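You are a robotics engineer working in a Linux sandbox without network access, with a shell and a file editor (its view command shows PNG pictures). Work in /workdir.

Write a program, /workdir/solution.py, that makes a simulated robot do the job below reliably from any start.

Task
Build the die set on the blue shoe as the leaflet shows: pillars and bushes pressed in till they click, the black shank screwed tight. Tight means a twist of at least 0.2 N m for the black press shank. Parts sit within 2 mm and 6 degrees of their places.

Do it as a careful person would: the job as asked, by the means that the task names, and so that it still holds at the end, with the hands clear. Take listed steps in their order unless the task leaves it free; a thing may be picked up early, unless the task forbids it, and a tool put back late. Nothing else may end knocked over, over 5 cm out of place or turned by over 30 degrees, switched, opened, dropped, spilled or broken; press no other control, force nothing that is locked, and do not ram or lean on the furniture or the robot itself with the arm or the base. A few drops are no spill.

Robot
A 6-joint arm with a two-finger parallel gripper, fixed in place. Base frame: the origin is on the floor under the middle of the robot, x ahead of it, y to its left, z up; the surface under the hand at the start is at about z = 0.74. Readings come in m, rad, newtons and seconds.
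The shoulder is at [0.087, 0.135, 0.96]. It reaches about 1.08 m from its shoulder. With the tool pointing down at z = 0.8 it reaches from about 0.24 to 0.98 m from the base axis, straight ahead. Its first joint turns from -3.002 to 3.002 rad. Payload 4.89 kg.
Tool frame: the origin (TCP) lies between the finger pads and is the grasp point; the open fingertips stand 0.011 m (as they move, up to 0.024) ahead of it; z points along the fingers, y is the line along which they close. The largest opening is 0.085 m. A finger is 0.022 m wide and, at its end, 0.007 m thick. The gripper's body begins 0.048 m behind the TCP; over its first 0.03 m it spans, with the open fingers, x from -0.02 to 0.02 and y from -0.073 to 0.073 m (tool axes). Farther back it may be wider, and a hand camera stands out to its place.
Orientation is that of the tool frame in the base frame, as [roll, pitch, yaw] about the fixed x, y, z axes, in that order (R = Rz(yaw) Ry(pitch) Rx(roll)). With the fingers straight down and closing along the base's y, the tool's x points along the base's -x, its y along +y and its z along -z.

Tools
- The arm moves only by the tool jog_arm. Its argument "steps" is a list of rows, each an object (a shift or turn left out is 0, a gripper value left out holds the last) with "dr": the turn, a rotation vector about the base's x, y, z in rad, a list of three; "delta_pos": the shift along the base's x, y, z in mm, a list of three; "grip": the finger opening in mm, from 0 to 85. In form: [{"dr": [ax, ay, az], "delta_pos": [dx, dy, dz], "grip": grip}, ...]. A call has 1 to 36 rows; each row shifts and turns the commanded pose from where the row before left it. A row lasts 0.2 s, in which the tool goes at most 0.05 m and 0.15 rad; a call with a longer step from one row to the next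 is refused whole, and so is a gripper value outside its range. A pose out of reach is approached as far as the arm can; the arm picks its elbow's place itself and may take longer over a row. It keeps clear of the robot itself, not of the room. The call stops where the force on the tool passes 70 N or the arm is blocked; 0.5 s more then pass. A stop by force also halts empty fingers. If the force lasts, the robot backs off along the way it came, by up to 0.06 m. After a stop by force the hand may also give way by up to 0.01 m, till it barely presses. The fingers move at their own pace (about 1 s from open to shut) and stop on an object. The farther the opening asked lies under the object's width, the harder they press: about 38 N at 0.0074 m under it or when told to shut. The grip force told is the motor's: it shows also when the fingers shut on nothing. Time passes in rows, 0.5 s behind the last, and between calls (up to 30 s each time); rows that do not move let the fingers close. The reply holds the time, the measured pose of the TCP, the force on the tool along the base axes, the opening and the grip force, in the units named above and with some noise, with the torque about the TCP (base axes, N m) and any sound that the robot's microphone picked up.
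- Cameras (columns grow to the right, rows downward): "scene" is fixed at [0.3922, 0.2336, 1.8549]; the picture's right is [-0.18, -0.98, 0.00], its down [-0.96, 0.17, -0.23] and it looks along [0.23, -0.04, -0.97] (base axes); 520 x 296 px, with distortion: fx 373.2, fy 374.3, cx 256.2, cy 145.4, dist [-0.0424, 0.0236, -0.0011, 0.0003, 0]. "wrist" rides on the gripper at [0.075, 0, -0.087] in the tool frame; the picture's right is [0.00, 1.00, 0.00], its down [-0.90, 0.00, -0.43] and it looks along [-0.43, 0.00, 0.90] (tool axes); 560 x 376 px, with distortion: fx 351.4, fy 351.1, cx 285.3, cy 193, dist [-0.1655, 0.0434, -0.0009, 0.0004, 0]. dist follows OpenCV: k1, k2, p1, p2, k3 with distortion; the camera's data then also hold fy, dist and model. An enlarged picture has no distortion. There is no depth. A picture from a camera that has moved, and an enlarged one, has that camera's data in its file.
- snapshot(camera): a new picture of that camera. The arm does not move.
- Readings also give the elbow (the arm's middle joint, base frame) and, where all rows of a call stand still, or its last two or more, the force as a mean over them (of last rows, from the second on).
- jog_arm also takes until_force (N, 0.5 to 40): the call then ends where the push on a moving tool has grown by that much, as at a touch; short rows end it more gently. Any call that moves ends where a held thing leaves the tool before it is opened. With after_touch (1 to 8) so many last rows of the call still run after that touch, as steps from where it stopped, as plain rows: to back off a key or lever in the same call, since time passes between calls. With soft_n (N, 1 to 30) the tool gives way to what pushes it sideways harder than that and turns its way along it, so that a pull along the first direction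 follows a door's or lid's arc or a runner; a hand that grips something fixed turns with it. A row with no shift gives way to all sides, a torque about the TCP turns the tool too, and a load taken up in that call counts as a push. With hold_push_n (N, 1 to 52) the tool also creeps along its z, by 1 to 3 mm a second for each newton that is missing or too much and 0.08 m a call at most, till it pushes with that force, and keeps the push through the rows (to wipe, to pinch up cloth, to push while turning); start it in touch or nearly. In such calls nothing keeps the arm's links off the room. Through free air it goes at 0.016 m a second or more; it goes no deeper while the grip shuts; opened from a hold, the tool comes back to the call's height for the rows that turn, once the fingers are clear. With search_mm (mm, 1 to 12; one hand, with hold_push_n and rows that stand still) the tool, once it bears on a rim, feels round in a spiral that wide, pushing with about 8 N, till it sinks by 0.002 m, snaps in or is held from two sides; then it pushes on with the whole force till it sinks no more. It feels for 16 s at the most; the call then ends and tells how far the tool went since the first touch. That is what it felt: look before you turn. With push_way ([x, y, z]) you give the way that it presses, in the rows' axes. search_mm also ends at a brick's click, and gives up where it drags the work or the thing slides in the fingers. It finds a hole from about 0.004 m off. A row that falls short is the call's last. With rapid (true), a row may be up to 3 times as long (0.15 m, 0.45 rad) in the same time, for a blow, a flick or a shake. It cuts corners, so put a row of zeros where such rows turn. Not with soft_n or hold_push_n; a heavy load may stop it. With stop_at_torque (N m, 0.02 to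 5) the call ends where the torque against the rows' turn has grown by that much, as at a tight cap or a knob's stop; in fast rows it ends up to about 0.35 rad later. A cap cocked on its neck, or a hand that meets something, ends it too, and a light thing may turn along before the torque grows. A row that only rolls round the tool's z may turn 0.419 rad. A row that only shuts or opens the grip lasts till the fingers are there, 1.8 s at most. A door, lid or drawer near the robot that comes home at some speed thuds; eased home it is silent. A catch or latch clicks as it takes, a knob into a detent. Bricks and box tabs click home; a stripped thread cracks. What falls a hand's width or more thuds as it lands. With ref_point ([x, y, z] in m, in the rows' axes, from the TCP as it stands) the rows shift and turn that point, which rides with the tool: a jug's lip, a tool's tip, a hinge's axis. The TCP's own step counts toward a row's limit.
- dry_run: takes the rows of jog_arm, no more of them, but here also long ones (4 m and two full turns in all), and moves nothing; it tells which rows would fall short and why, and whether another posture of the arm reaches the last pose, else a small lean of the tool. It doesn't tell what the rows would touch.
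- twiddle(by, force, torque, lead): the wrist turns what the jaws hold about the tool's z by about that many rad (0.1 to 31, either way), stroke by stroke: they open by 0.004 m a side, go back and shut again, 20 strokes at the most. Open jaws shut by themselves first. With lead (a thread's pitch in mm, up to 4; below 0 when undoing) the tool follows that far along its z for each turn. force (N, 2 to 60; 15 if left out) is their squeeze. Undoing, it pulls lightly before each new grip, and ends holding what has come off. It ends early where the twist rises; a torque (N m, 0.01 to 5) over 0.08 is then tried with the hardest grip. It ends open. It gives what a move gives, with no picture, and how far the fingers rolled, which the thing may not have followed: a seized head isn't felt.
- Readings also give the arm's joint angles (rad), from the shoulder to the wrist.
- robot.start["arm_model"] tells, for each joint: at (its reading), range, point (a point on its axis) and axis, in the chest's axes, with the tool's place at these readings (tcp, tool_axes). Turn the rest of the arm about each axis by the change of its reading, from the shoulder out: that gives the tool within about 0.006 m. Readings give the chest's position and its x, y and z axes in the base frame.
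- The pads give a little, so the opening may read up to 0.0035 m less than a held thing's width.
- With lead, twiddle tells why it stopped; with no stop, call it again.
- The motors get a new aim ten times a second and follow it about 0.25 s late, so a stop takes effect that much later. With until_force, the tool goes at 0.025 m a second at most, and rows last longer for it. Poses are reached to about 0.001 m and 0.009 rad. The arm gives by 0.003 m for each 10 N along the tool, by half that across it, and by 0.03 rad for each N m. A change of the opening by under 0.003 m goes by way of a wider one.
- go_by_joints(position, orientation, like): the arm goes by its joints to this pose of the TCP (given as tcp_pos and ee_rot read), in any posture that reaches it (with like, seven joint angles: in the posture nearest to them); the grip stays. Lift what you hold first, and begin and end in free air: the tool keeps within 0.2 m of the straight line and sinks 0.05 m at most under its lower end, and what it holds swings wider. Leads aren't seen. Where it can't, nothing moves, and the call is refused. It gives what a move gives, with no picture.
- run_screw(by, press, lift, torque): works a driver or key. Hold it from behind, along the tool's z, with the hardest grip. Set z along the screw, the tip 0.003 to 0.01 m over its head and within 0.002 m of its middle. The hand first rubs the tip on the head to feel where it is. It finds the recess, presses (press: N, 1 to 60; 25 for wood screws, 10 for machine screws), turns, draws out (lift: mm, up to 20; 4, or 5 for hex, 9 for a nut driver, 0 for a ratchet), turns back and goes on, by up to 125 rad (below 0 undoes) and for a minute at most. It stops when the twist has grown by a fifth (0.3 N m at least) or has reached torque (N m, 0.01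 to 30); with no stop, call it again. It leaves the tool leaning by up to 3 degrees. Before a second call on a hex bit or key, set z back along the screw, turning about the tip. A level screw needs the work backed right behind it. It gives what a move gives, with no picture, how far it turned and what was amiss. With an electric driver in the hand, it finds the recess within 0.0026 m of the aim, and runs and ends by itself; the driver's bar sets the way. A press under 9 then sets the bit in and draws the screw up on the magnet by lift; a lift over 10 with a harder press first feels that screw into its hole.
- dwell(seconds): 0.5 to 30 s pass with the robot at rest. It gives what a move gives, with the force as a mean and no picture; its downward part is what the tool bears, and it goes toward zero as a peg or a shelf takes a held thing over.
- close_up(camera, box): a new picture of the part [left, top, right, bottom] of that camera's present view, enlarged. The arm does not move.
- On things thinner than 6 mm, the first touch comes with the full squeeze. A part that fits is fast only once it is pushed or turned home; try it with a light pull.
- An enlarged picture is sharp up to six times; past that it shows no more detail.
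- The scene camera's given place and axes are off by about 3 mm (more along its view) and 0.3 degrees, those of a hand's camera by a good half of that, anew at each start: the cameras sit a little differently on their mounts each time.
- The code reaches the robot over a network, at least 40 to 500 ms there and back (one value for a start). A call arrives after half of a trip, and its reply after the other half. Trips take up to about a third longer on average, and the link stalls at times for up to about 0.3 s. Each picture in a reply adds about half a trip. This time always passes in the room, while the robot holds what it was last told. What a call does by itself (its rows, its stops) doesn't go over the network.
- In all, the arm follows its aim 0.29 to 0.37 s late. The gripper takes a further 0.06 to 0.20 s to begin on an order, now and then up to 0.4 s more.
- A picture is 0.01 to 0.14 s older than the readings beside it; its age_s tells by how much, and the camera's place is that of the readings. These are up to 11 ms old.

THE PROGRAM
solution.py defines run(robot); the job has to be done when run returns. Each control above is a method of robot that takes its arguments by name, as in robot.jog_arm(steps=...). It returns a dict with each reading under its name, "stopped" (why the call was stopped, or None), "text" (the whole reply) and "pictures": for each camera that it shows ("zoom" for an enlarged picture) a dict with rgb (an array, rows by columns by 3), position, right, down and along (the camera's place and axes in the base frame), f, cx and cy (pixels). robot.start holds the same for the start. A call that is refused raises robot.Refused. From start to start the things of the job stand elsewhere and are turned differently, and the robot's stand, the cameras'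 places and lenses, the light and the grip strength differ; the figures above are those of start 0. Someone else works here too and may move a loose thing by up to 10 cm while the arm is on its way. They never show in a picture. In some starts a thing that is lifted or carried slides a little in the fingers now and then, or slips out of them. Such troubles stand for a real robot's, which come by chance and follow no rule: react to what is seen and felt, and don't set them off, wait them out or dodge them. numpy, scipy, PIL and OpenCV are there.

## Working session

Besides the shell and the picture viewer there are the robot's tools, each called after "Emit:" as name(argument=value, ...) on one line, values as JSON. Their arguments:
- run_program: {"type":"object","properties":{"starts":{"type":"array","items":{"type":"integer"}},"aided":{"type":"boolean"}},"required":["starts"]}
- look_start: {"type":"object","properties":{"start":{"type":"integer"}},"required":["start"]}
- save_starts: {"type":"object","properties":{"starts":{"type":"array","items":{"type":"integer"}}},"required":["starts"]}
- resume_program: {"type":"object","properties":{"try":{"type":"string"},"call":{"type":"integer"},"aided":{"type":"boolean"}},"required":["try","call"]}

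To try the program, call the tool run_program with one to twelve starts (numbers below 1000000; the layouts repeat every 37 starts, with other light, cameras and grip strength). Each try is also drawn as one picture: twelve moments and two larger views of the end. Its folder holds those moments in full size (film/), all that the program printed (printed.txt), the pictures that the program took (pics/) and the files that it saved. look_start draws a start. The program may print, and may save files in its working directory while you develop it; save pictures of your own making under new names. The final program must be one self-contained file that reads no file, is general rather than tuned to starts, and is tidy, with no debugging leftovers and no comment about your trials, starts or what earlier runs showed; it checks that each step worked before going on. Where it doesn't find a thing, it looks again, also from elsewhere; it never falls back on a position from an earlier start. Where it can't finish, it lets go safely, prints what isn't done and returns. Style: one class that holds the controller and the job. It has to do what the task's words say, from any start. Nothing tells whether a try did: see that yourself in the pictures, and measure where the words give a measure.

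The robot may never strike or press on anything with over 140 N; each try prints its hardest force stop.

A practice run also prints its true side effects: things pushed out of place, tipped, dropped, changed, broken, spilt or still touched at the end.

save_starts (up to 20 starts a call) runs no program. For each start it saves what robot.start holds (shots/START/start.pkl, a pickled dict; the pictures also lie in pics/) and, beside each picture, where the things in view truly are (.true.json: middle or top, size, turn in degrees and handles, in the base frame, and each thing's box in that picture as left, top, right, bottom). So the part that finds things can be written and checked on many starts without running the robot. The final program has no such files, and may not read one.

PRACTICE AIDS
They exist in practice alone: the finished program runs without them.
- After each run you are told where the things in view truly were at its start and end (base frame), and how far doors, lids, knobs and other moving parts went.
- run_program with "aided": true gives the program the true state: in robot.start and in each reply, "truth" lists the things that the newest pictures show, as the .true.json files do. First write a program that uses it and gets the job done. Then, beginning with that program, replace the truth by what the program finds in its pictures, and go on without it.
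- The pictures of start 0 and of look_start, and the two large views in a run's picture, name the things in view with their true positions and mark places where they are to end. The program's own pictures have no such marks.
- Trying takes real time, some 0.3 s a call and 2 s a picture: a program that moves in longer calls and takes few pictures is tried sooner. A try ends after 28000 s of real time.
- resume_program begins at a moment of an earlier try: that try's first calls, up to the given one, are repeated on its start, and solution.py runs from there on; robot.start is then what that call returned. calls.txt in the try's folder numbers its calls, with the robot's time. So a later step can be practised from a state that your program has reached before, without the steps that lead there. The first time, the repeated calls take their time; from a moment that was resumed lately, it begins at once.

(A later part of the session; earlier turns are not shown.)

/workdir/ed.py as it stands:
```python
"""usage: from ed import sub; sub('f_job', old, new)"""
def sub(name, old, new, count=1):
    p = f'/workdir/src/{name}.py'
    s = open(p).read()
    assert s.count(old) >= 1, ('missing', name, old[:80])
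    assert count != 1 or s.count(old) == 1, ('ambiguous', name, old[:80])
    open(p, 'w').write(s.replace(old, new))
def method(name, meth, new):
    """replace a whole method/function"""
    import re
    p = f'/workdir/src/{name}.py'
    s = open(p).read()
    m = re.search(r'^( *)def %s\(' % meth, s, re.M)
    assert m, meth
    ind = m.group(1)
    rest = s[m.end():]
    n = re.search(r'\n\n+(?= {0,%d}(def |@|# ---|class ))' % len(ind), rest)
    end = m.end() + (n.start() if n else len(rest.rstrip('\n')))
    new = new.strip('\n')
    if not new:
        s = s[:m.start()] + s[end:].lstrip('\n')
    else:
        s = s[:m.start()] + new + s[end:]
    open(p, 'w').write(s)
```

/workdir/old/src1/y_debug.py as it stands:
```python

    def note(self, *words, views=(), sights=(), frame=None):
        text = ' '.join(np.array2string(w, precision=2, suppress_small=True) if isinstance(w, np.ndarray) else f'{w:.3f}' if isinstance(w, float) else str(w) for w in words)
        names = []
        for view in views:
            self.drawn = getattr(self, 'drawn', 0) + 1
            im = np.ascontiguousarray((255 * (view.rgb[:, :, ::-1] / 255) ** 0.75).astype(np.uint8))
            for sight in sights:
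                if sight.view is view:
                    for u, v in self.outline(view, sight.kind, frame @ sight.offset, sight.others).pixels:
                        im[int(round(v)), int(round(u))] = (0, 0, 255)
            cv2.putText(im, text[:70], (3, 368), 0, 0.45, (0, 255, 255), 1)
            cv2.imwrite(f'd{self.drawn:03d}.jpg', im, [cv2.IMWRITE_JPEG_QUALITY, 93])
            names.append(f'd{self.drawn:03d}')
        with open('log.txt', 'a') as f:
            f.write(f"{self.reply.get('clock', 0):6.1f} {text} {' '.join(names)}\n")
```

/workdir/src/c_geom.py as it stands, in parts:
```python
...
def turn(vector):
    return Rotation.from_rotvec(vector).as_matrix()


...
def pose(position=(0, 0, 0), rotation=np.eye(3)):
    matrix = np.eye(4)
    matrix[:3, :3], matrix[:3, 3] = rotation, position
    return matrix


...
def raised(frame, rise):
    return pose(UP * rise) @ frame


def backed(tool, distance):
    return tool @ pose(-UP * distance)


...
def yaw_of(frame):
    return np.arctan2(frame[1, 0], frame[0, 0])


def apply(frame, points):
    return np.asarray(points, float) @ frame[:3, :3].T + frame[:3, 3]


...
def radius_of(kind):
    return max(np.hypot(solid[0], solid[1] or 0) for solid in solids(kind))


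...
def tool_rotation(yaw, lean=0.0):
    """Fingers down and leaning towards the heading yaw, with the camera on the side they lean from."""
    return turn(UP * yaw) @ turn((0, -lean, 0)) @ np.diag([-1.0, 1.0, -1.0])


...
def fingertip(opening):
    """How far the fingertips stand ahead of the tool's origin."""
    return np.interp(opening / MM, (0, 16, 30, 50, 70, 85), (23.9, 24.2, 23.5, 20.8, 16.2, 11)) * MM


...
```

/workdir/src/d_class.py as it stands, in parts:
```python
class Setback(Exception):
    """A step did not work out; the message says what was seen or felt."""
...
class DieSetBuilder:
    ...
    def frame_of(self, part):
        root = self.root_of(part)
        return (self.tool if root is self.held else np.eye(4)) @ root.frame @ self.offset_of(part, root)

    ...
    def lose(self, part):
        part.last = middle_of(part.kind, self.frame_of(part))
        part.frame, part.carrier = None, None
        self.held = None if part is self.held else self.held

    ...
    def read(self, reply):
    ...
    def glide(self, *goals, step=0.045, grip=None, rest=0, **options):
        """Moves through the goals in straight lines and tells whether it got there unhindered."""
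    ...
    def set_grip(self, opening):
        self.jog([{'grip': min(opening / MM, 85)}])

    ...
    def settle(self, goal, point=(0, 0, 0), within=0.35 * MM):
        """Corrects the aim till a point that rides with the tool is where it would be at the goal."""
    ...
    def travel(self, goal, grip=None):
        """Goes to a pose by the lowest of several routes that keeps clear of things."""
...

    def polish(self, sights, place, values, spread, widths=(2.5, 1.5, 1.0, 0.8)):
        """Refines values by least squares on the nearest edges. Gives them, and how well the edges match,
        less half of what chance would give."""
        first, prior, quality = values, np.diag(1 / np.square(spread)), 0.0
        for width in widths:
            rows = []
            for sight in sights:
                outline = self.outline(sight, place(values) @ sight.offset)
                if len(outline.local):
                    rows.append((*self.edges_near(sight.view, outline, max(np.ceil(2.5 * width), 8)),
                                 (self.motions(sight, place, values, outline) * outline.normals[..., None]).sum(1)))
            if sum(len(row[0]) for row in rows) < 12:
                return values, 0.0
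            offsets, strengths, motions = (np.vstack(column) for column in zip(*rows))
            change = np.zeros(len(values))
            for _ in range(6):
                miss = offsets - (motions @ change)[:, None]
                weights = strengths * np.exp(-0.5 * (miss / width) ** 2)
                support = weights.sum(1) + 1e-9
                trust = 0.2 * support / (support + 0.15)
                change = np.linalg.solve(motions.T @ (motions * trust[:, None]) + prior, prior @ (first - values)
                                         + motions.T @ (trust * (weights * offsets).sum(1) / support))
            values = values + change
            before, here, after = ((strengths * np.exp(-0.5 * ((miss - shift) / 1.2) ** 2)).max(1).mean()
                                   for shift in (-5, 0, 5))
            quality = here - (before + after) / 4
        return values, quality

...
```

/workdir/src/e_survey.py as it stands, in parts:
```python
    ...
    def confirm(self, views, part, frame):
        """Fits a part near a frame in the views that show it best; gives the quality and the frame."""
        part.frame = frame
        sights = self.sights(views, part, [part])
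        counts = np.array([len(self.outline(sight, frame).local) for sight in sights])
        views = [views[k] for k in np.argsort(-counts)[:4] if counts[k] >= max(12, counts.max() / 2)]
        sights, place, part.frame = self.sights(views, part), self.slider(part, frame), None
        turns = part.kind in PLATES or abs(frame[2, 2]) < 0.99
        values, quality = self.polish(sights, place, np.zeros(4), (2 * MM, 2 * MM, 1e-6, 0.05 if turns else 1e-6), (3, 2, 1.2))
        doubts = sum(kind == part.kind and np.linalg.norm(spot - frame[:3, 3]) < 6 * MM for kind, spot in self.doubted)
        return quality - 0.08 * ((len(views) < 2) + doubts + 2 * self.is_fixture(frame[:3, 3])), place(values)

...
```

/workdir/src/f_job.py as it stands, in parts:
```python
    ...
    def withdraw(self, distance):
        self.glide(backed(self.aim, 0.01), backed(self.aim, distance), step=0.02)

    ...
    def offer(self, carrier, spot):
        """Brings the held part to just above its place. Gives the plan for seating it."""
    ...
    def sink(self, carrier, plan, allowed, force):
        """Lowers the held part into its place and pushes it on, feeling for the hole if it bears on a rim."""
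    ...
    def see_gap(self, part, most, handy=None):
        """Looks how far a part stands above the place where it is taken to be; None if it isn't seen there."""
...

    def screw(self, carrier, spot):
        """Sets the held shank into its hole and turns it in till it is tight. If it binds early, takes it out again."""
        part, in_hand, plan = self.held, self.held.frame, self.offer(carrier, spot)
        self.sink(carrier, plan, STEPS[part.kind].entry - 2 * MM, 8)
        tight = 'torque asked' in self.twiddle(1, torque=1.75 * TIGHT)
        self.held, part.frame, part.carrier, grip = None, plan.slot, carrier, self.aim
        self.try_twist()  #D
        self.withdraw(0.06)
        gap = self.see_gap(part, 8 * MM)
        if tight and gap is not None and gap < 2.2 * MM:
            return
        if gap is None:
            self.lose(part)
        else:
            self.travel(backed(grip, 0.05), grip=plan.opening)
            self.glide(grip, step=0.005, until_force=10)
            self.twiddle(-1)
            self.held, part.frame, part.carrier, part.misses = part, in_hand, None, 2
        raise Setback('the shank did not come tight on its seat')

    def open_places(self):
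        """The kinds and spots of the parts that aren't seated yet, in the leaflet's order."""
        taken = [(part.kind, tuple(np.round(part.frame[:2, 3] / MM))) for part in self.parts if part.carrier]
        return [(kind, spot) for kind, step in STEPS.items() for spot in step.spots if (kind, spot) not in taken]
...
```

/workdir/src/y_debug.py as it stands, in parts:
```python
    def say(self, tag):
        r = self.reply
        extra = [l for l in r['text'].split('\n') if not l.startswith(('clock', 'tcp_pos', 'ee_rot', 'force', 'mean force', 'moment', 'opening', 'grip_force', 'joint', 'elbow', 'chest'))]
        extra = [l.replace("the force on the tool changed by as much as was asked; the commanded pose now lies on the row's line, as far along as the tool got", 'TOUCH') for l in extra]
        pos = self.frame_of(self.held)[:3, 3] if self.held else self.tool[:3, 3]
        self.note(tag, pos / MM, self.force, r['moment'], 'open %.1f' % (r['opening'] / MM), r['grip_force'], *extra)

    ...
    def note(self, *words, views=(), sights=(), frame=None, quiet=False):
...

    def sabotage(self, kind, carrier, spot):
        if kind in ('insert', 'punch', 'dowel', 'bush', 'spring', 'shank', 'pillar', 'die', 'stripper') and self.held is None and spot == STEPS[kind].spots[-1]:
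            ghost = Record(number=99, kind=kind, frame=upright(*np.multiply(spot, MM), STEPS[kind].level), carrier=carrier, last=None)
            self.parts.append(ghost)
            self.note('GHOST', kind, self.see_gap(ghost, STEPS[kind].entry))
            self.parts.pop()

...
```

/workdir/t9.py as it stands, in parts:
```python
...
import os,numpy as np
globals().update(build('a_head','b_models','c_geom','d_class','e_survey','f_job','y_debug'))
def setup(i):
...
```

Emit:
resume_program(try="012_start3", call=690)

```text
start 3: the program ran to its end; ended at 1014 s after 1 calls; force stops 0; side effects: none; picture: runs/013_start3/film.png
truly, at the start (base frame, m): blue die shoe middle [0.665, 0.127, 0.751], turned 179.0 degrees; steel dowel middle [0.907, 0.176, 0.772], turned -96.0 degrees; steel dowel middle [0.903, 0.132, 0.772], turned -96.0 degrees; black die plate middle [0.829, 0.503, 0.747], turned -97.0 degrees; brass stripper plate middle [0.716, 0.513, 0.746], turned -96.0 degrees; aluminium top shoe middle [0.659, 0.01, 0.749], turned 166.0 degrees; round die insert middle [0.779, -0.29, 0.747], turned -4.0 degrees; green die spring middle [0.653, 0.28, 0.765], turned 43.0 degrees; headed punch middle [0.734, 0.221, 0.765], turned 56.0 degrees; round die insert middle [0.592, -0.079, 0.747], turned -138.0 degrees; green die spring middle [0.564, 0.336, 0.765], turned -60.0 degrees; headed punch middle [0.781, 0.03, 0.765], turned 84.0 degrees; guide pillar middle [0.916, 0.268, 0.806], turned -96.0 degrees; guide pillar middle [0.912, 0.222, 0.806], turned -96.0 degrees; bronze guide bush middle [0.874, -0.004, 0.753], turned 37.0 degrees; bronze guide bush middle [0.975, -0.099, 0.753], turned -75.0 degrees
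truly, at the end (base frame, m): blue die shoe middle [0.665, 0.127, 0.751], turned 179.0 degrees; black die plate middle [0.665, 0.126, 0.769], turned 179.0 degrees; brass stripper plate middle [0.665, 0.126, 0.782], turned 179.0 degrees; aluminium top shoe middle [0.665, 0.127, 0.821], turned 179.0 degrees; green die spring middle [0.599, 0.128, 0.787], turned 71.0 degrees; green die spring middle [0.731, 0.125, 0.787], turned -61.0 degrees; guide pillar middle [0.599, 0.128, 0.8], turned -96.0 degrees; guide pillar middle [0.731, 0.125, 0.8], turned -97.0 degrees; bronze guide bush middle [0.731, 0.125, 0.827], turned 37.0 degrees; bronze guide bush middle [0.599, 0.128, 0.827], turned -76.0 degrees; black press shank middle [0.665, 0.127, 0.847], turned 46.0 degrees; short beech block middle [0.743, -0.146, 0.754], turned -106.0 degrees
```

```bash
cd /workdir && cat > solution.py <<'E'
import numpy as np
def run(robot):
    def show(tag, r):
        print(tag, 'yaw %.2f' % np.degrees(r['ee_rot'][2]), 'z %.1f' % (r['tcp_pos'][2]*1000), 'M', r['moment'][2], 'F', r.get('mean force', r['force']), r['stopped'] or '', ' '.join(l for l in r['text'].split('\n') if 'heard' in l))
    def sweep(tag, step, n, lim):
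        out=[]
        for k in range(n):
            r = robot.jog_arm(steps=[{'dr': [0, 0, step]}])
            out.append('%.1f:%.2f' % (np.degrees(r['ee_rot'][2]), r['moment'][2]) + ('!' if 'heard' in r['text'] else ''))
            if abs(r['moment'][2]) > lim: break
        print(tag, ' '.join(out))
    r=robot.jog_arm(steps=[{'grip': 0}]); show('grip', r)
    sweep('fwd', -0.015, 30, 0.4)
    out=[]
    for k in range(5):
        out.append(robot.dwell(seconds=1)['moment'][2])
    print('dwell', out)
    show('open', robot.jog_arm(steps=[{'grip': 39}])); show('grip', robot.jog_arm(steps=[{'grip': 0}]))
    sweep('fwd', -0.015, 30, 0.4)
    show('open', robot.jog_arm(steps=[{'grip': 39}])); show('grip', robot.jog_arm(steps=[{'grip': 0}]))
    sweep('back', 0.015, 30, 0.6)
    robot.jog_arm(steps=[{'grip': 39}])
    robot.jog_arm(steps=[{'delta_pos':[0,0,30]}]*3+[{'delta_pos':[-30,-30,20]}]*5)
E
```

```text
(no output)
```

Emit:
resume_program(try="012_start3", call=690)

```text
start 3: the program ran to its end; ended at 1075 s after 62 calls; force stops 0; side effects: none; picture: runs/014_start3/film.png
truly, at the start (base frame, m): blue die shoe middle [0.665, 0.127, 0.751], turned 179.0 degrees; steel dowel middle [0.907, 0.176, 0.772], turned -96.0 degrees; steel dowel middle [0.903, 0.132, 0.772], turned -96.0 degrees; black die plate middle [0.829, 0.503, 0.747], turned -97.0 degrees; brass stripper plate middle [0.716, 0.513, 0.746], turned -96.0 degrees; aluminium top shoe middle [0.659, 0.01, 0.749], turned 166.0 degrees; round die insert middle [0.779, -0.29, 0.747], turned -4.0 degrees; green die spring middle [0.653, 0.28, 0.765], turned 43.0 degrees; headed punch middle [0.734, 0.221, 0.765], turned 56.0 degrees; round die insert middle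 [0.592, -0.079, 0.747], turned -138.0 degrees; green die spring middle [0.564, 0.336, 0.765], turned -60.0 degrees; headed punch middle [0.781, 0.03, 0.765], turned 84.0 degrees; guide pillar middle [0.916, 0.268, 0.806], turned -96.0 degrees; guide pillar middle [0.912, 0.222, 0.806], turned -96.0 degrees; bronze guide bush middle [0.874, -0.004, 0.753], turned 37.0 degrees; bronze guide bush middle [0.975, -0.099, 0.753], turned -75.0 degrees
truly, at the end (base frame, m): blue die shoe middle [0.665, 0.127, 0.751], turned 179.0 degrees; steel dowel middle [0.631, 0.113, 0.772], turned -144.0 degrees; black die plate middle [0.665, 0.126, 0.769], turned 179.0 degrees; brass stripper plate middle [0.665, 0.126, 0.782], turned 179.0 degrees; aluminium top shoe middle [0.665, 0.127, 0.821], turned 179.0 degrees; green die spring middle [0.599, 0.128, 0.787], turned 71.0 degrees; green die spring middle [0.731, 0.125, 0.787], turned -61.0 degrees; guide pillar middle [0.599, 0.128, 0.8], turned -96.0 degrees; guide pillar middle [0.731, 0.125, 0.8], turned -97.0 degrees; bronze guide bush middle [0.731, 0.125, 0.827], turned 37.0 degrees; bronze guide bush middle [0.599, 0.128, 0.827], turned -76.0 degrees; black press shank middle [0.665, 0.127, 0.847], turned 65.0 degrees; short beech block middle [0.743, -0.146, 0.754], turned -106.0 degrees
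grip yaw -157.74 z 871.2 M 0.04 F [0.27, -0.25, -0.21]  
fwd -158.3:0.05 -159.3:0.05 -160.2:0.07 -161.0:0.14 -161.5:0.24 -162.6:0.23 -163.2:0.29 -164.3:0.22 -164.9:0.22 -165.6:0.17 -166.9:0.17 -167.6:0.17 -168.4:0.25 -168.9:0.27 -169.9:0.31 -170.9:0.33 -171.8:0.38 -172.5:0.42
dwell [0.4, 0.37, 0.35, 0.36, 0.3]
open yaw -173.21 z 871.2 M 0.03 F [0.23, 0.08, 0.09]  
grip yaw -173.21 z 871.3 M -0.02 F [0.06, 0.12, 0.24]  
fwd -173.3:0.26 -174.1:0.43
open yaw -175.10 z 871.4 M 0.04 F [0.64, -0.07, 0.05]  
grip yaw -175.10 z 871.4 M 0.0 F [0.01, 0.2, -0.07]  
back -174.4:-0.15 -173.7:-0.15 -172.8:-0.22 -171.9:-0.31 -171.1:-0.29 -170.0:-0.09 -168.8:-0.08 -168.2:-0.08 -167.2:-0.04 -166.5:-0.04 -165.5:-0.03 -164.6:-0.08 -163.8:-0.07 -162.9:-0.03 -162.1:-0.03 -161.1:-0.01 -160.4:-0.06 -159.4:-0.06 -158.6:-0.05 -158.0:-0.22 -157.3:-0.13 -156.1:-0.07 -155.0:-0.03 -154.5:-0.06 -153.6:-0.03 -152.6:-0.06 -151.6:-0.06 -150.9:-0.01 -149.9:-0.04 -149.4:-0.05
```

```bash
cd /workdir && cat > solution.py <<'E'
import numpy as np
def run(robot):
    first=[1]
    def turns():
        t = robot.snapshot(camera='wrist')['truth']
        if first: print([x for x in t if 'shank' in x['name']]); first.pop()
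        return '(' + ','.join('%s%s' % (x['name'].split()[-2][0], [v for k, v in x.items() if 'turn' in k or 'yaw' in k][0]) for x in t if x['name'] in ('black press shank', 'aluminium top shoe', 'blue die shoe')) + ')'
    def sweep(tag, step, n, lim):
        out=[turns()]
        for k in range(n):
            r = robot.jog_arm(steps=[{'dr': [0, 0, step]}])
            out.append('%.1f:%.2f' % (np.degrees(r['ee_rot'][2]), r['moment'][2]) + ('!' if 'heard' in r['text'] else ''))
            if k % 3 == 2 or abs(r['moment'][2]) > lim: out.append(turns())
            if abs(r['moment'][2]) > lim: break
        print(tag, r['opening'], r['grip_force'], ' '.join(out))
    robot.jog_arm(steps=[{'grip': 0}])
    sweep('fwd', -0.015, 30, 0.4)
    robot.jog_arm(steps=[{'grip': 39}]); robot.jog_arm(steps=[{'grip': 0}])
    sweep('fwd', -0.015, 12, 0.5)
    robot.jog_arm(steps=[{'grip': 39}]); robot.jog_arm(steps=[{'grip': 0}])
    sweep('back', 0.015, 15, 0.7)
    robot.jog_arm(steps=[{'grip': 56}])
    r=robot.jog_arm(steps=[{'delta_pos':[0,0,-4.7]}]*4); print(r['tcp_pos'], r['force'])
    robot.jog_arm(steps=[{'grip': 0}])
    sweep('flange fwd', -0.015, 30, 0.45)
    robot.jog_arm(steps=[{'grip': 56}]); robot.jog_arm(steps=[{'grip': 0}])
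    sweep('flange back', 0.015, 15, 0.7)
    robot.jog_arm(steps=[{'grip': 56}])
    robot.jog_arm(steps=[{'delta_pos':[0,0,30]}]*3+[{'delta_pos':[-30,-30,20]}]*5)
E
```

```text
(no output)
```

Emit:
resume_program(try="012_start3", call=690, aided=true)

```text
start 3: the program ran to its end; ended at 1093 s after 101 calls; force stops 0; side effects: none; picture: runs/015_start3/film.png
truly, at the start (base frame, m): blue die shoe middle [0.665, 0.127, 0.751], turned 179.0 degrees; steel dowel middle [0.907, 0.176, 0.772], turned -96.0 degrees; steel dowel middle [0.903, 0.132, 0.772], turned -96.0 degrees; black die plate middle [0.829, 0.503, 0.747], turned -97.0 degrees; brass stripper plate middle [0.716, 0.513, 0.746], turned -96.0 degrees; aluminium top shoe middle [0.659, 0.01, 0.749], turned 166.0 degrees; round die insert middle [0.779, -0.29, 0.747], turned -4.0 degrees; green die spring middle [0.653, 0.28, 0.765], turned 43.0 degrees; headed punch middle [0.734, 0.221, 0.765], turned 56.0 degrees; round die insert middle [0.592, -0.079, 0.747], turned -138.0 degrees; green die spring middle [0.564, 0.336, 0.765], turned -60.0 degrees; headed punch middle [0.781, 0.03, 0.765], turned 84.0 degrees; guide pillar middle [0.916, 0.268, 0.806], turned -96.0 degrees; guide pillar middle [0.912, 0.222, 0.806], turned -96.0 degrees; bronze guide bush middle [0.874, -0.004, 0.753], turned 37.0 degrees; bronze guide bush middle [0.975, -0.099, 0.753], turned -75.0 degrees
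truly, at the end (base frame, m): blue die shoe middle [0.665, 0.127, 0.751], turned 179.0 degrees; steel dowel middle [0.631, 0.113, 0.772], turned -144.0 degrees; black die plate middle [0.665, 0.126, 0.769], turned 179.0 degrees; brass stripper plate middle [0.665, 0.126, 0.782], turned 179.0 degrees; aluminium top shoe middle [0.665, 0.127, 0.821], turned 179.0 degrees; green die spring middle [0.599, 0.128, 0.787], turned 71.0 degrees; green die spring middle [0.731, 0.125, 0.787], turned -61.0 degrees; guide pillar middle [0.599, 0.128, 0.8], turned -96.0 degrees; guide pillar middle [0.731, 0.125, 0.8], turned -97.0 degrees; bronze guide bush middle [0.731, 0.125, 0.827], turned 37.0 degrees; bronze guide bush middle [0.599, 0.128, 0.827], turned -76.0 degrees; black press shank middle [0.665, 0.127, 0.847], turned 55.0 degrees; short beech block middle [0.743, -0.146, 0.754], turned -106.0 degrees
[{'name': 'black press shank', 'centre': [0.665, 0.127, 0.847], 'size': [0.044, 0.044, 0.053], 'yaw': 46.0, 'tilt': 0, 'foot_top_z': [0.82, 0.873]}]
fwd 0.0244 30.0 (d179.0,t179.0,p46.0) -158.3:0.07 -159.3:0.06 -160.2:0.08 (d179.0,t179.0,p44.0) -160.7:0.19 -161.3:0.24 -162.4:0.24 (d179.0,t178.0,p43.0) -163.1:0.26 -164.2:0.24 -164.9:0.19 (d179.0,t178.0,p43.0) -166.2:0.19 -167.0:0.13 -167.6:0.21 (d179.0,t178.0,p43.0) -168.2:0.26 -169.2:0.28 -170.0:0.34 (d179.0,t178.0,p43.0) -170.7:0.35 -171.6:0.37 -172.4:0.42 (d179.0,t178.0,p43.0)
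fwd 0.0248 29.5 (d179.0,t178.0,p43.0) -173.2:0.23 -174.0:0.46 -175.0:0.46 (d179.0,t178.0,p43.0) -175.8:0.43 -176.7:0.37 -177.7:0.33 (d179.0,t178.0,p43.0) -178.6:0.33 -179.6:0.29 179.9:0.31 (d179.0,t178.0,p43.0) 178.8:0.25 177.9:0.29 176.9:0.25 (d179.0,t178.0,p43.0)
back 0.0245 29.8 (d179.0,t178.0,p43.0) 177.0:-0.19 177.5:-0.30 178.6:-0.28 (d179.0,t179.0,p44.0) 179.6:-0.24 -179.8:-0.26 -178.7:-0.22 (d179.0,t179.0,p44.0) -178.1:-0.25 -176.9:-0.22 -176.2:-0.22 (d179.0,t179.0,p44.0) -175.1:-0.19 -174.4:-0.17 -173.8:-0.19 (d179.0,t179.0,p44.0) -172.6:-0.30 -172.1:-0.28 -171.0:-0.33 (d179.0,t179.0,p44.0)
[0.6658, 0.1267, 0.8522] [0.7, -0.4, 0.0]
flange fwd 0.0438 29.5 (d179.0,t179.0,p44.0) -171.1:0.19 -171.5:0.33 -171.9:0.66 (d179.0,t178.0,p43.0)
flange back 0.0438 29.2 (d179.0,t178.0,p43.0) -172.7:-0.19 -172.2:-0.29 -170.8:-0.05 (d179.0,t179.0,p45.0) -169.8:-0.07 -168.9:-0.03 -168.2:-0.08 (d179.0,t179.0,p48.0) -167.2:-0.05 -166.3:-0.06 -165.5:-0.07 (d179.0,t179.0,p50.0) -164.6:-0.01 -163.8:-0.06 -162.9:-0.04 (d179.0,t179.0,p53.0) -162.1:-0.05 -161.1:-0.04 -160.3:-0.04 (d179.0,t179.0,p55.0)
```

```bash
cd /workdir && python3 - <<'E'
from ed import sub, method
method('f_job','twiddle','''
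    def twiddle(self, by, **options):
        """Turns the shank by its stem through an angle, or till it resists."""
        for _ in range(6):
            reply = self.read(self.robot.twiddle(by=float(np.clip(by, -31, 31)), force=25,
                                                 lead=PITCH_MM if by > 0 else -PITCH_MM, **options))
            self.aim = self.tool
            self.say('twiddled')  #D
            by -= reply['fingers rolled']
            if abs(by) < 1 or 'twist' in (reply['stopped'] or ''):
                break

    def tighten(self, shank):
        """Takes the shank by its flange, on which the pads don't slip, and turns it in short steps till the wrist
        feels twice the twist that counts as tight. Tells whether it did."""
        width, tight = 2 * radius_of('shank'), False
        centre = apply(self.frame_of(shank), UP * (STEPS['shank'].entry + 1.2 * MM + fingertip(width)))
        tool = pose(centre, tool_rotation(np.arctan2(centre[1], centre[0])))
        self.set_grip(width + 12 * MM)
        for _ in range(3):
            self.glide(raised(tool, 6 * MM), step=0.008)
            self.glide(tool, step=0.002, until_force=5)
            self.settle(tool, within=0.5 * MM)
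            self.set_grip(0)
            self.say('flange')  #D
            for _ in range(50 if abs(self.opening - width) < 3.5 * MM else 0):
                self.glide(pose(self.aim[:3, 3], turn(-0.007 * UP) @ self.aim[:3, :3]))
                self.note('twist', np.degrees(yaw_of(self.tool)), self.moment[2], quiet=self.moment[2] < 0.22)  #D
                tight = self.moment[2] > 2 * TIGHT
                if tight:
                    break
            self.set_grip(width + 12 * MM)
            if tight:
                break
        return tight
''')
method('f_job','screw','''
    def screw(self, carrier, spot):
        """Sets the held shank into its hole and turns it in till it is tight. If it binds early, undoes it again."""
        part, step, plan = self.held, STEPS['shank'], self.offer(carrier, spot)
        self.sink(carrier, plan, step.entry - 2 * MM, 8)
        thread = 2 * np.pi * step.entry / (PITCH_MM * MM)
        self.twiddle(thread, torque=1.25 * TIGHT)
        self.held, part.frame, part.carrier, stem = None, plan.slot, carrier, self.aim
        tight = self.tighten(part)
        self.withdraw(0.08)
        gap = self.see_gap(part, 8 * MM)
        if gap is None:
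            self.lose(part)
        elif tight and gap < 2.2 * MM:
            return
        else:
            self.travel(backed(stem, 0.05), grip=plan.opening)
            self.glide(stem, step=0.005, until_force=10)
            self.twiddle(-0.7 * thread)
            self.set_grip(plan.opening)
            part.frame, part.carrier = raised(self.frame_of(part), step.entry / 2), None
        raise Setback('the shank did not come tight on its seat')
''')
sub('d_class',"widths=(2.5, 1.5, 1.0, 0.8)):","widths=(2.5, 1.5, 1.0, 0.8), fewest=30):")
sub('d_class',"for row in rows) < 12:","for row in rows) < fewest:")
sub('d_class',"""        less half of what chance would give.\"\"\"""","""        less half of what chance would give; that is 0 unless the fewest points allowed are in sight.\"\"\"""")
sub('e_survey',"""        values, quality = self.polish(sights, place, np.zeros(4), (2 * MM, 2 * MM, 1e-6, 0.05 if turns else 1e-6), (3, 2, 1.2))
""","""        spread = (2 * MM, 2 * MM, 1e-6, 0.05 if turns else 1e-6)
        values, quality = self.polish(sights, place, np.zeros(4), spread, (3, 2, 1.2), fewest=12)
""")
import re
s=open('src/y_debug.py').read()
s=s[:s.index('    def sabotage')]+"""    def sabotage(self, kind, carrier, spot):
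        pass
"""
open('src/y_debug.py','w').write(s)
E
./mk; cp -r src old/src3
```

```text
1800 solution.py
```

Emit:
run_program(starts=[7,13,14,15])

```text
start 7: the program ran to its end; ended at 1127 s after 672 calls; force stops 0; side effects: none; picture: runs/016_start7/film.png
truly, at the start (base frame, m): blue die shoe middle [0.744, 0.039, 0.751], turned -88.0 degrees; steel dowel middle [0.787, 0.254, 0.772], turned -76.0 degrees; steel dowel middle [0.798, 0.212, 0.772], turned -76.0 degrees; black die plate middle [0.885, -0.04, 0.747], turned -17.0 degrees; brass stripper plate middle [0.603, 0.104, 0.746], turned 130.0 degrees; aluminium top shoe middle [0.702, -0.162, 0.749], turned 100.0 degrees; round die insert middle [0.815, -0.323, 0.747], turned -169.0 degrees; green die spring middle [0.887, 0.242, 0.765], turned 81.0 degrees; headed punch middle [0.939, -0.116, 0.765], turned 7.0 degrees; round die insert middle [0.75, -0.468, 0.747], turned 61.0 degrees; green die spring middle [0.836, 0.532, 0.765], turned 63.0 degrees; headed punch middle [0.827, -0.378, 0.765], turned -83.0 degrees; guide pillar middle [0.764, 0.344, 0.806], turned -76.0 degrees; guide pillar middle [0.776, 0.299, 0.806], turned -76.0 degrees; bronze guide bush middle [0.958, -0.379, 0.753], turned -113.0 degrees; bronze guide bush middle [0.913, -0.162, 0.753], turned 97.0 degrees
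truly, at the end (base frame, m): blue die shoe middle [0.744, 0.039, 0.751], turned -89.0 degrees; steel dowel middle [0.729, 0.073, 0.772], turned -74.0 degrees; black die plate middle [0.744, 0.039, 0.769], turned -89.0 degrees; brass stripper plate middle [0.744, 0.039, 0.782], turned 92.0 degrees; aluminium top shoe middle [0.744, 0.039, 0.821], turned 91.0 degrees; green die spring middle [0.745, -0.027, 0.787], turned -96.0 degrees; green die spring middle [0.742, 0.105, 0.787], turned 113.0 degrees; guide pillar middle [0.742, 0.105, 0.8], turned -119.0 degrees; guide pillar middle [0.745, -0.027, 0.8], turned -74.0 degrees; bronze guide bush middle [0.742, 0.105, 0.827], turned -52.0 degrees; bronze guide bush middle [0.745, -0.027, 0.827], turned 68.0 degrees; black press shank middle [0.744, 0.039, 0.847], turned 69.0 degrees; drilled beech block middle [0.781, 0.278, 0.754], turned -75.0 degrees
Setback: the shank is not where it was seen.
The die set is built.

start 13: the program ran to its end; ended at 1074 s after 630 calls; force stops 1, the hardest at 70 N; side effects: none; picture: runs/016_start13/film.png
truly, at the start (base frame, m): blue die shoe middle [0.697, 0.007, 0.751], turned 42.0 degrees; steel dowel middle [0.693, 0.204, 0.772], turned -87.0 degrees; steel dowel middle [0.696, 0.16, 0.772], turned -87.0 degrees; black die plate middle [0.814, 0.212, 0.747], turned 34.0 degrees; brass stripper plate middle [0.575, 0.347, 0.746], turned -111.0 degrees; aluminium top shoe middle [0.57, -0.314, 0.749], turned -161.0 degrees; round die insert middle [0.815, -0.278, 0.747], turned 28.0 degrees; headed punch middle [0.742, -0.412, 0.765], turned 10.0 degrees; round die insert middle [0.862, -0.257, 0.747], turned -137.0 degrees; green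 die spring middle [0.439, 0.211, 0.765], turned -174.0 degrees; headed punch middle [0.688, -0.401, 0.765], turned -7.0 degrees; guide pillar middle [0.689, 0.296, 0.806], turned -87.0 degrees; guide pillar middle [0.691, 0.25, 0.806], turned -87.0 degrees; bronze guide bush middle [0.821, -0.207, 0.753], turned -141.0 degrees; bronze guide bush middle [0.486, -0.149, 0.753], turned -132.0 degrees; black press shank middle [0.588, -0.328, 0.784], turned -110.0 degrees
truly, at the end (base frame, m): blue die shoe middle [0.698, 0.007, 0.751], turned 42.0 degrees; black die plate middle [0.697, 0.007, 0.769], turned 42.0 degrees; brass stripper plate middle [0.698, 0.008, 0.782], turned -138.0 degrees; aluminium top shoe middle [0.698, 0.007, 0.821], turned -138.0 degrees; green die spring middle [0.648, -0.038, 0.787], turned -176.0 degrees; guide pillar middle [0.746, 0.052, 0.8], turned -90.0 degrees; guide pillar middle [0.649, -0.037, 0.8], turned -89.0 degrees; bronze guide bush middle [0.747, 0.051, 0.827], turned -114.0 degrees; bronze guide bush middle [0.649, -0.037, 0.827], turned -120.0 degrees; black press shank middle [0.698, 0.007, 0.847], turned 173.0 degrees; short beech block middle [0.717, -0.195, 0.754], turned -90.0 degrees; drilled beech block middle [0.692, 0.228, 0.754], turned -87.0 degrees
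The die set is built.

start 14: the program ran to its end; ended at 1207 s after 681 calls; force stops 0; side effects: none; picture: runs/016_start14/film.png
truly, at the start (base frame, m): blue die shoe middle [0.683, -0.081, 0.751], turned 163.0 degrees; black die plate middle [0.894, -0.175, 0.747], turned -126.0 degrees; brass stripper plate middle [0.991, 0.132, 0.746], turned 4.0 degrees; aluminium top shoe middle [0.62, -0.322, 0.749], turned -76.0 degrees; round die insert middle [0.813, -0.23, 0.747], turned 31.0 degrees; green die spring middle [0.741, 0.356, 0.765], turned -122.0 degrees; headed punch middle [0.836, -0.084, 0.765], turned -70.0 degrees; round die insert middle [0.845, -0.513, 0.747], turned -128.0 degrees; green die spring middle [0.916, 0.278, 0.765], turned -138.0 degrees; headed punch middle [0.695, -0.278, 0.765], turned -122.0 degrees; guide pillar middle [0.854, 0.19, 0.806], turned -94.0 degrees; guide pillar middle [0.85, 0.144, 0.806], turned -94.0 degrees; bronze guide bush middle [0.781, -0.375, 0.753], turned -44.0 degrees; bronze guide bush middle [0.744, -0.495, 0.753], turned -42.0 degrees; black press shank middle [0.836, -0.619, 0.766], turned -40.0 degrees
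truly, at the end (base frame, m): blue die shoe middle [0.684, -0.081, 0.751], turned 163.0 degrees; steel dowel middle [0.647, -0.084, 0.772], turned -95.0 degrees; black die plate middle [0.683, -0.08, 0.769], turned -17.0 degrees; brass stripper plate middle [0.683, -0.08, 0.782], turned -17.0 degrees; aluminium top shoe middle [0.684, -0.081, 0.821], turned -17.0 degrees; green die spring middle [0.747, -0.1, 0.787], turned -124.0 degrees; green die spring middle [0.62, -0.061, 0.787], turned -140.0 degrees; guide pillar middle [0.62, -0.062, 0.8], turned -96.0 degrees; guide pillar middle [0.747, -0.1, 0.8], turned -96.0 degrees; bronze guide bush middle [0.747, -0.1, 0.827], turned 14.0 degrees; bronze guide bush middle [0.62, -0.061, 0.827], turned 17.0 degrees; black press shank middle [0.684, -0.081, 0.847], turned -50.0 degrees
The die set is built.

start 15: the program ran to its end; ended at 1280 s after 762 calls; force stops 0; side effects: none; picture: runs/016_start15/film.png
truly, at the start (base frame, m): blue die shoe middle [0.661, -0.033, 0.751], turned -7.0 degrees; steel dowel middle [0.742, 0.132, 0.772], turned -107.0 degrees; black die plate middle [0.658, 0.335, 0.747], turned -80.0 degrees; brass stripper plate middle [0.967, 0.315, 0.746], turned 4.0 degrees; aluminium top shoe middle [0.731, -0.246, 0.749], turned -92.0 degrees; round die insert middle [0.663, -0.352, 0.747], turned 150.0 degrees; green die spring middle [0.869, 0.128, 0.765], turned -9.0 degrees; headed punch middle [0.583, -0.36, 0.765], turned 115.0 degrees; round die insert middle [0.826, -0.481, 0.747], turned 21.0 degrees; green die spring middle [0.856, 0.195, 0.765], turned 166.0 degrees; headed punch middle [0.842, -0.126, 0.765], turned 170.0 degrees;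 guide pillar middle [0.755, 0.176, 0.806], turned -107.0 degrees; bronze guide bush middle [0.919, -0.574, 0.753], turned -92.0 degrees; bronze guide bush middle [0.75, -0.543, 0.753], turned -151.0 degrees; black press shank middle [0.632, -0.445, 0.766], turned -46.0 degrees
truly, at the end (base frame, m): blue die shoe middle [0.661, -0.033, 0.751], turned -8.0 degrees; steel dowel middle [0.625, -0.042, 0.772], turned -111.0 degrees; black die plate middle [0.66, -0.033, 0.769], turned 172.0 degrees; brass stripper plate middle [0.661, -0.033, 0.782], turned -8.0 degrees; aluminium top shoe middle [0.661, -0.033, 0.821], turned -8.0 degrees; green die spring middle [0.595, -0.024, 0.787], turned -8.0 degrees; green die spring middle [0.726, -0.042, 0.787], turned 172.0 degrees; guide pillar middle [0.595, -0.024, 0.8], turned -99.0 degrees; guide pillar middle [0.726, -0.042, 0.8], turned -99.0 degrees; bronze guide bush middle [0.595, -0.024, 0.827], turned -8.0 degrees; bronze guide bush middle [0.726, -0.042, 0.827], turned -70.0 degrees; black press shank middle [0.661, -0.033, 0.847], turned -98.0 degrees
Setback: the dowel does not sit in its place.
Setback: the die has been moved.
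Setback: the die is not where it was seen.
The die set is built.
```

```bash
cd /workdir; cat > ev <<'E'
#!/bin/bash
# notable events of a run
for d in runs/$1*; do echo == $d; ./lg ${d#runs/} ${2:-150} | awk '/ grasp /{if($5==g)next; g=$5} {print}' | grep -E "SETBACK|examine|grasp|rocked|searched|set down|dragged|SLID|pop| twist |travel|MISSING \[.+\]|hindered|expect|lost|70 N|passed" | grep -v "expect spring 0.[345]\|expect shoe 0.00 0\|twiddled.*wrist" | awk '/ twist /{t=t" "$5; next} / grasp /{if($5+0<1.2 || $4==k){k=$4; next}; k=$4} {print} END{print "twist" t}'; done
E
chmod +x ev; ./ev 016
```

```text
== runs/016_start13
  79.0 c26 MISSING ['shank'] 
 111.0 c36 examine shank [ 587.6 -328.6] rest 0.63 [ 588.  -328.1  784.6] 0.00 d007 d008
 151.0 c41 SLID pillar [-0.3 -1.3 -1.6] 0.57 0.85 d012
 360.4 c54 pushed [687.2  -3.1 770.5] [-1.3  2.1  7.5] [0.0, 0.0, 0.02] open 16.1 25.70 stops so far: 1, the hardest at 70 N stopped in row 4: the for
 380.1 c54 pressed -0.0 [687.3  -3.1 800. ] [-4.1  0.8 16.7] [-0.06, 0.17, -0.03] open 6.6 0.40 stops so far: 1, the hardest at 70 N 
 396.6 c55 gripped [ 862.1 -257.5  769.9] [ 0.  -0.1  0.1] [-0.01, -0.03, -0.01] open 15.8 26.00 stops so far: 1, the hardest at 70 N 
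 405.7 c56 SLID insert [-0.  -0.8 -0.4] 0.09 0.69 d038
 414.2 c57 above [708.2  16.3 778.8] [ 0.4 -0.3  0.2] [0.0, -0.01, -0.03] open 15.5 26.20 stops so far: 1, the hardest at 70 N 
 418.3 c57 pushed [707.5  16.9 771.1] [-3.2  0.7 12.8] [-0.07, 0.15, 0.0] open 15.5 26.00 stops so far: 1, the hardest at 70 N 
 435.5 c57 pressed 0.2 [708.4  16.7 800.2] [-4.3  0.3 16.7] [0.05, 0.13, 0.02] open 6.4 0.00 stops so far: 1, the hardest at 70 N 
 453.8 c57 gripped [575.8 347.2 764. ] [-0.2 -0.1  0.1] [0.03, -0.07, 0.01] open 49.7 25.90 stops so far: 1, the hardest at 70 N 
 471.9 c58 above [697.5   7.1 797.4] [-0.2 -0.2 -4.7] [0.01, 0.0, 0.01] open 49.7 25.90 stops so far: 1, the hardest at 70 N 
 476.8 c58 pushed [697.5   7.6 776.4] [-2.8  0.2  9.6] [0.02, 0.11, -0.04] open 49.7 25.80 stops so far: 1, the hardest at 70 N 
 499.9 c60 gripped [439.3 211.3 791.1] [-0.1 -0.2  0.1] [-0.01, 0.0, 0.01] open 31.8 25.90 stops so far: 1, the hardest at 70 N 
 516.6 c61 above [649.5 -37.  858.8] [-0.4 -0.4 -1.7] [-0.01, -0.02, 0.0] open 31.8 26.00 stops so far: 1, the hardest at 70 N 
 525.3 c61 pushed [648.6 -37.2 761.1] [-0.1 -0.3 11.4] [0.0, 0.05, -0.02] open 31.8 25.70 stops so far: 1, the hardest at 70 N 
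 547.8 c63 gripped [905.5 441.6 791.4] [ 0.1 -0.   0.1] [-0.02, 0.01, -0.01] open 32.3 25.80 stops so far: 1, the hardest at 70 N 
 566.5 c65 above [745.7  52.6 859.6] [ 0.4 -0.1 -0.6] [-0.01, 0.01, -0.02] open 32.3 25.90 stops so far: 1, the hardest at 70 N 
 575.3 c65 pushed [746.5  51.5 761.9] [-1.1  2.9 11. ] [0.1, 0.02, 0.02] open 32.3 25.30 stops so far: 1, the hardest at 70 N 
 598.7 c66 gripped [ 588.1 -328.3  807.6] [-0.2 -0.3 -0.1] [0.0, 0.0, -0.02] open 25.0 25.40 stops so far: 1, the hardest at 70 N 
 610.7 c66 set down [ 517.9 -461.2  740.2] [ 1.3 -0.3 -1.9] [-0.03, 0.0, -0.01] open 25.0 26.10 stops so far: 1, the hardest at 70 N stopped in row 7:
 627.7 c67 gripped [ 486.9 -149.5  779.7] [0.1 0.1 0.1] [-0.01, 0.01, 0.02] open 29.0 25.60 stops so far: 1, the hardest at 70 N 
 643.1 c68 above [ 507.6 -336.6  761.6] [-0.7 -0.2 -0.2] [0.02, -0.03, 0.0] open 29.0 25.90 stops so far: 1, the hardest at 70 N 
 648.0 c68 pushed [ 507.8 -336.   741.6] [-1.6  2.2 12.4] [0.08, 0.0, -0.08] open 29.0 26.30 stops so far: 1, the hardest at 70 N 
 668.5 c69 gripped [ 820.6 -207.2  780. ] [ 0.1  0.  -0.1] [0.0, 0.03, -0.01] open 28.6 25.50 stops so far: 1, the hardest at 70 N 
 681.8 c70 above [ 632.4 -293.   760.9] [-1.   0.1 -0.9] [0.01, 0.02, 0.03] open 28.6 25.40 stops so far: 1, the hardest at 70 N 
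 685.9 c70 pushed [ 632.6 -292.8  741.7] [-2.1  1.5  8. ] [0.14, 0.08, 0.0] open 28.6 25.90 stops so far: 1, the hardest at 70 N 
 704.7 c70 pressed -0.3 [ 632.2 -293.   792. ] [-3.2  2.2 16.9] [0.21, 0.13, 0.01] open 19.3 1.80 stops so far: 1, the hardest at 70 N 
 720.7 c71 gripped [ 569.6 -314.7  763.7] [0.  0.1 0.5] [0.09, 0.06, -0.03] open 50.1 25.70 stops so far: 1, the hardest at 70 N 
 730.0 c72 SLID top [-0.   5.2 -0.6] 0.15 0.77 d070
 738.3 c72 above [697.    6.9 859. ] [ 0.8 -0.3 -4.5] [-0.04, -0.05, -0.03] open 50.1 25.70 stops so far: 1, the hardest at 70 N 
 777.3 c72 pushed [697.7   7.1 811.7] [-2.6  0.5  7.6] [-0.02, 0.21, -0.02] open 50.1 25.50 stops so far: 1, the hardest at 70 N 
 799.9 c73 gripped [ 688.4 -400.2  802.1] [-0.2 -0.   0. ] [0.04, 0.03, 0.0] open 12.3 25.80 stops so far: 1, the hardest at 70 N 
 810.2 c75 SLID punch [-0.2  1.2 -7.6] 0.43 0.68 d076
 818.8 c75 above [687.4  -2.5 832.9] [ 0.7 -0.4 -0.6] [0.0, 0.02, -0.02] open 12.3 25.10 stops so far: 1, the hardest at 70 N 
 824.8 c75 pushed [687.7  -2.6 790.5] [-3.7  0.5 12.7] [0.11, -0.01, 0.01] open 12.3 25.80 stops so far: 1, the hardest at 70 N 
 843.5 c75 pressed -0.5 [687.4  -2.1 853.5] [-2.4  0.2 16.3] [0.03, 0.08, 0.03] open 1.8 2.30 stops so far: 1, the hardest at 70 N 
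 859.8 c76 gripped [ 742.  -413.1  802.8] [ 0.  -0.1 -0. ] [0.02, 0.02, -0.03] open 12.8 26.00 stops so far: 1, the hardest at 70 N 
 877.4 c78 above [708.3  16.7 833.3] [-0.5  0.   0.3] [-0.02, 0.01, 0.0] open 12.5 25.60 stops so far: 1, the hardest at 70 N 
 883.0 c78 pushed [708.   16.2 791.2] [-3.3  0.4 12.8] [0.04, -0.02, 0.0] open 12.5 25.90 stops so far: 1, the hardest at 70 N 
 902.8 c79 pressed -0.4 [707.3  16.7 853.6] [-3.8  0.9 16.5] [0.02, 0.24, 0.01] open 2.4 3.80 stops so far: 1, the hardest at 70 N 
 917.9 c79 gripped [ 518.3 -460.7  789.3] [-0.  -0.1  0.2] [0.0, -0.01, -0.01] open 24.9 25.90 stops so far: 1, the hardest at 70 N 
 934.9 c81 above [697.8   7.4 833.5] [-0.2  0.2 -2.1] [-0.01, -0.02, 0.03] open 24.9 26.20 stops so far: 1, the hardest at 70 N 
 939.0 c81 pushed [697.9   6.6 825.6] [-1.3  0.3  5.2] [0.0, 0.1, -0.04] open 24.9 25.90 stops so far: 1, the hardest at 70 N 
1005.7 c81 twiddled [697.7   6.7 822.7] [ 0.1 -0.1  0.1] [-0.04, 0.05, 0.05] open 38.3 0.00 stops so far: 1, the hardest at 70 N fingers rolled: 18.15
1054.6 c81 twiddled [696.5   7.  822. ] [0.  0.1 0.1] [-0.02, 0.0, 0.02] open 38.3 0.10 stops so far: 1, the hardest at 70 N fingers rolled: 7.418 str
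1061.2 c81 flange [697.3   6.8 853. ] [-0.1 -0.1 -0. ] [-0.01, -0.02, -0.02] open 43.7 25.40 stops so far: 1, the hardest at 70 N 
twist 0.36 0.32 0.54
== runs/016_start14
 407.1 c41 travel 3 31.15 
 419.5 c41 set down [ 640.5 -500.   739.9] [-0.1 -0.6  0.3] [0.0, -0.01, 0.0] open 15.5 42.70 stopped in row 6: TOUCH 
 451.6 c42 set down [ 640.7 -499.6  740.3] [ 0.6 -0.1  0.6] [0.02, -0.02, -0.02] open 15.8 42.60 stopped in row 8: TOUCH 
 990.3 c68 grasp shank 4.98 [  5.8  23.8 400. ] 39.00 
1018.9 c70 set down [ 700.2 -479.9  740.1] [-0.1  0.3 -1.8] [0.02, -0.02, 0.0] open 24.1 42.70 stopped in row 7: TOUCH 
twist -80.6 0.25 0.44
== runs/016_start15
  78.1 c26 MISSING ['block'] 
 127.6 c27 SLID pillar [-0.1 -1.6 -2.5] 0.56 0.79 d010
 168.0 c28 SLID pillar [-0.2 -1.7 -5.2] 0.56 0.74 d015
 214.2 c32 SETBACK the dowel does not sit in its place 
 268.8 c35 SLID dowel [-0.  -1.3 14.4] 0.15 0.55 d027
 283.5 c36 expect die 0.03 476 d030
 283.5 c36 SETBACK the die has been moved 
 290.4 c36 SETBACK the die is not where it was seen 
 297.2 c38 examine die [657.8 335.6] rest 0.13 [647.  358.6 747. ] 0.00 
 297.2 c51 examine die [657.8 335.6] lean 0.13 [647.  358.6 747. ] 0.00 
 614.3 c74 SLID spring [  1.4  -5.4 -71.9] 0.40 0.58 d057
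 623.4 c74 set down [840.   39.4 743.6] [ 0.2 -0.5  0.6] [-0.03, -0.04, 0.01] open 31.1 19.80 stopped in row 3: TOUCH 
 662.9 c77 SLID spring [-1.1  1.5 30.3] 0.22 0.51 d062
 708.7 c80 grasp bush 2.19 [  7.   23.6 600. ] 43.00 
 745.4 c81 SLID bush [ -0.3  -1.2 -35.2] 0.27 0.72 d071
twist -32.4 0.22 0.30 0.36 0.23 0.35 0.32 0.34 0.36 0.28 0.32 0.31 0.31 0.31 0.24 0.29 0.37 0.25 0.30 0.31 0.34 0.23 0.33 0.37 0.34 0.30 0.30 0.25 0.30 0.32 0.24 0.28 0.25 0.30 0.32 0.35 0.28 0.34 0.30 0.30 0.30 0.32 0.30 0.22 0.29 0.24 0.23 0.32 0.33 0.34 0.28 0.34 0.31 0.34 0.24 0.31 0.28 0.28 0.23 0.24 0.22 0.22 0.25 0.23 0.29 0.26 0.27 0.28 0.28 0.34 0.34 0.37 0.31 0.30 0.32 0.31 0.22 0.33 0.32 0.29 0.27 0.33 0.34 0.28 0.30 0.30 0.28 0.26 0.47
== runs/016_start7
  69.4 c26 MISSING ['spring', 'shank'] 
  96.8 c29 examine spring [ 765.6 -446.8] rest 0.17 [ 763.  -438.5  755.9] 90.00 
  96.8 c33 examine spring [ 765.6 -446.8] lean 0.27 [ 766.5 -452.1  761.3] 13.60 
  96.8 c33 travel 3 61.30 
 109.2 c34 examine spring [939.6 182.3] rest 0.05 [916.9 206.5 755.9] 90.00 
 109.2 c37 examine spring [939.6 182.3] lean 0.05 [916.9 206.5 755.9] 90.00 
 109.2 c37 travel 3 81.60 
 120.0 c38 examine spring [ 710.2 -231.8] rest 0.11 [ 708.7 -232.4  755.9] 90.00 
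 120.0 c44 examine spring [ 710.2 -231.8] lean 0.11 [ 708.7 -232.4  755.9] 90.00 
 139.4 c54 examine shank [ 765.6 -446.8] rest 0.53 [ 766.6 -443.5  765.5] 28.00 d007 d008
 184.6 c63 MISSING ['spring'] 
 197.6 c66 travel 3 4.58 
 201.2 c67 examine spring [836.  533.1] rest 0.43 [835.7 533.3 764. ] 0.00 d009 d010
 201.2 c71 examine spring [836.  533.1] lean 0.57 [835.5 532.6 765.2] 1.08 d011 d012
 453.6 c91 grasp insert 2.38 [  8.   24.2 200. ] 30.00 
 469.2 c94 expect insert 0.00 2 d040
 919.7 c119 SETBACK the shank is not where it was seen 
 925.6 c121 examine shank [ 766.6 -443.5] rest 0.55 [ 763.2 -462.1  765.5] 28.00 d088 d089
 941.9 c130 expect shank 0.43 640 d091
 958.1 c131 set down [ 740.2 -401.3  740.5] [ 0.3  1.2 -1.7] [0.02, -0.02, -0.01] open 24.8 44.80 stopped in row 7: TOUCH 
twist 39.1 0.27 0.22 0.47
```

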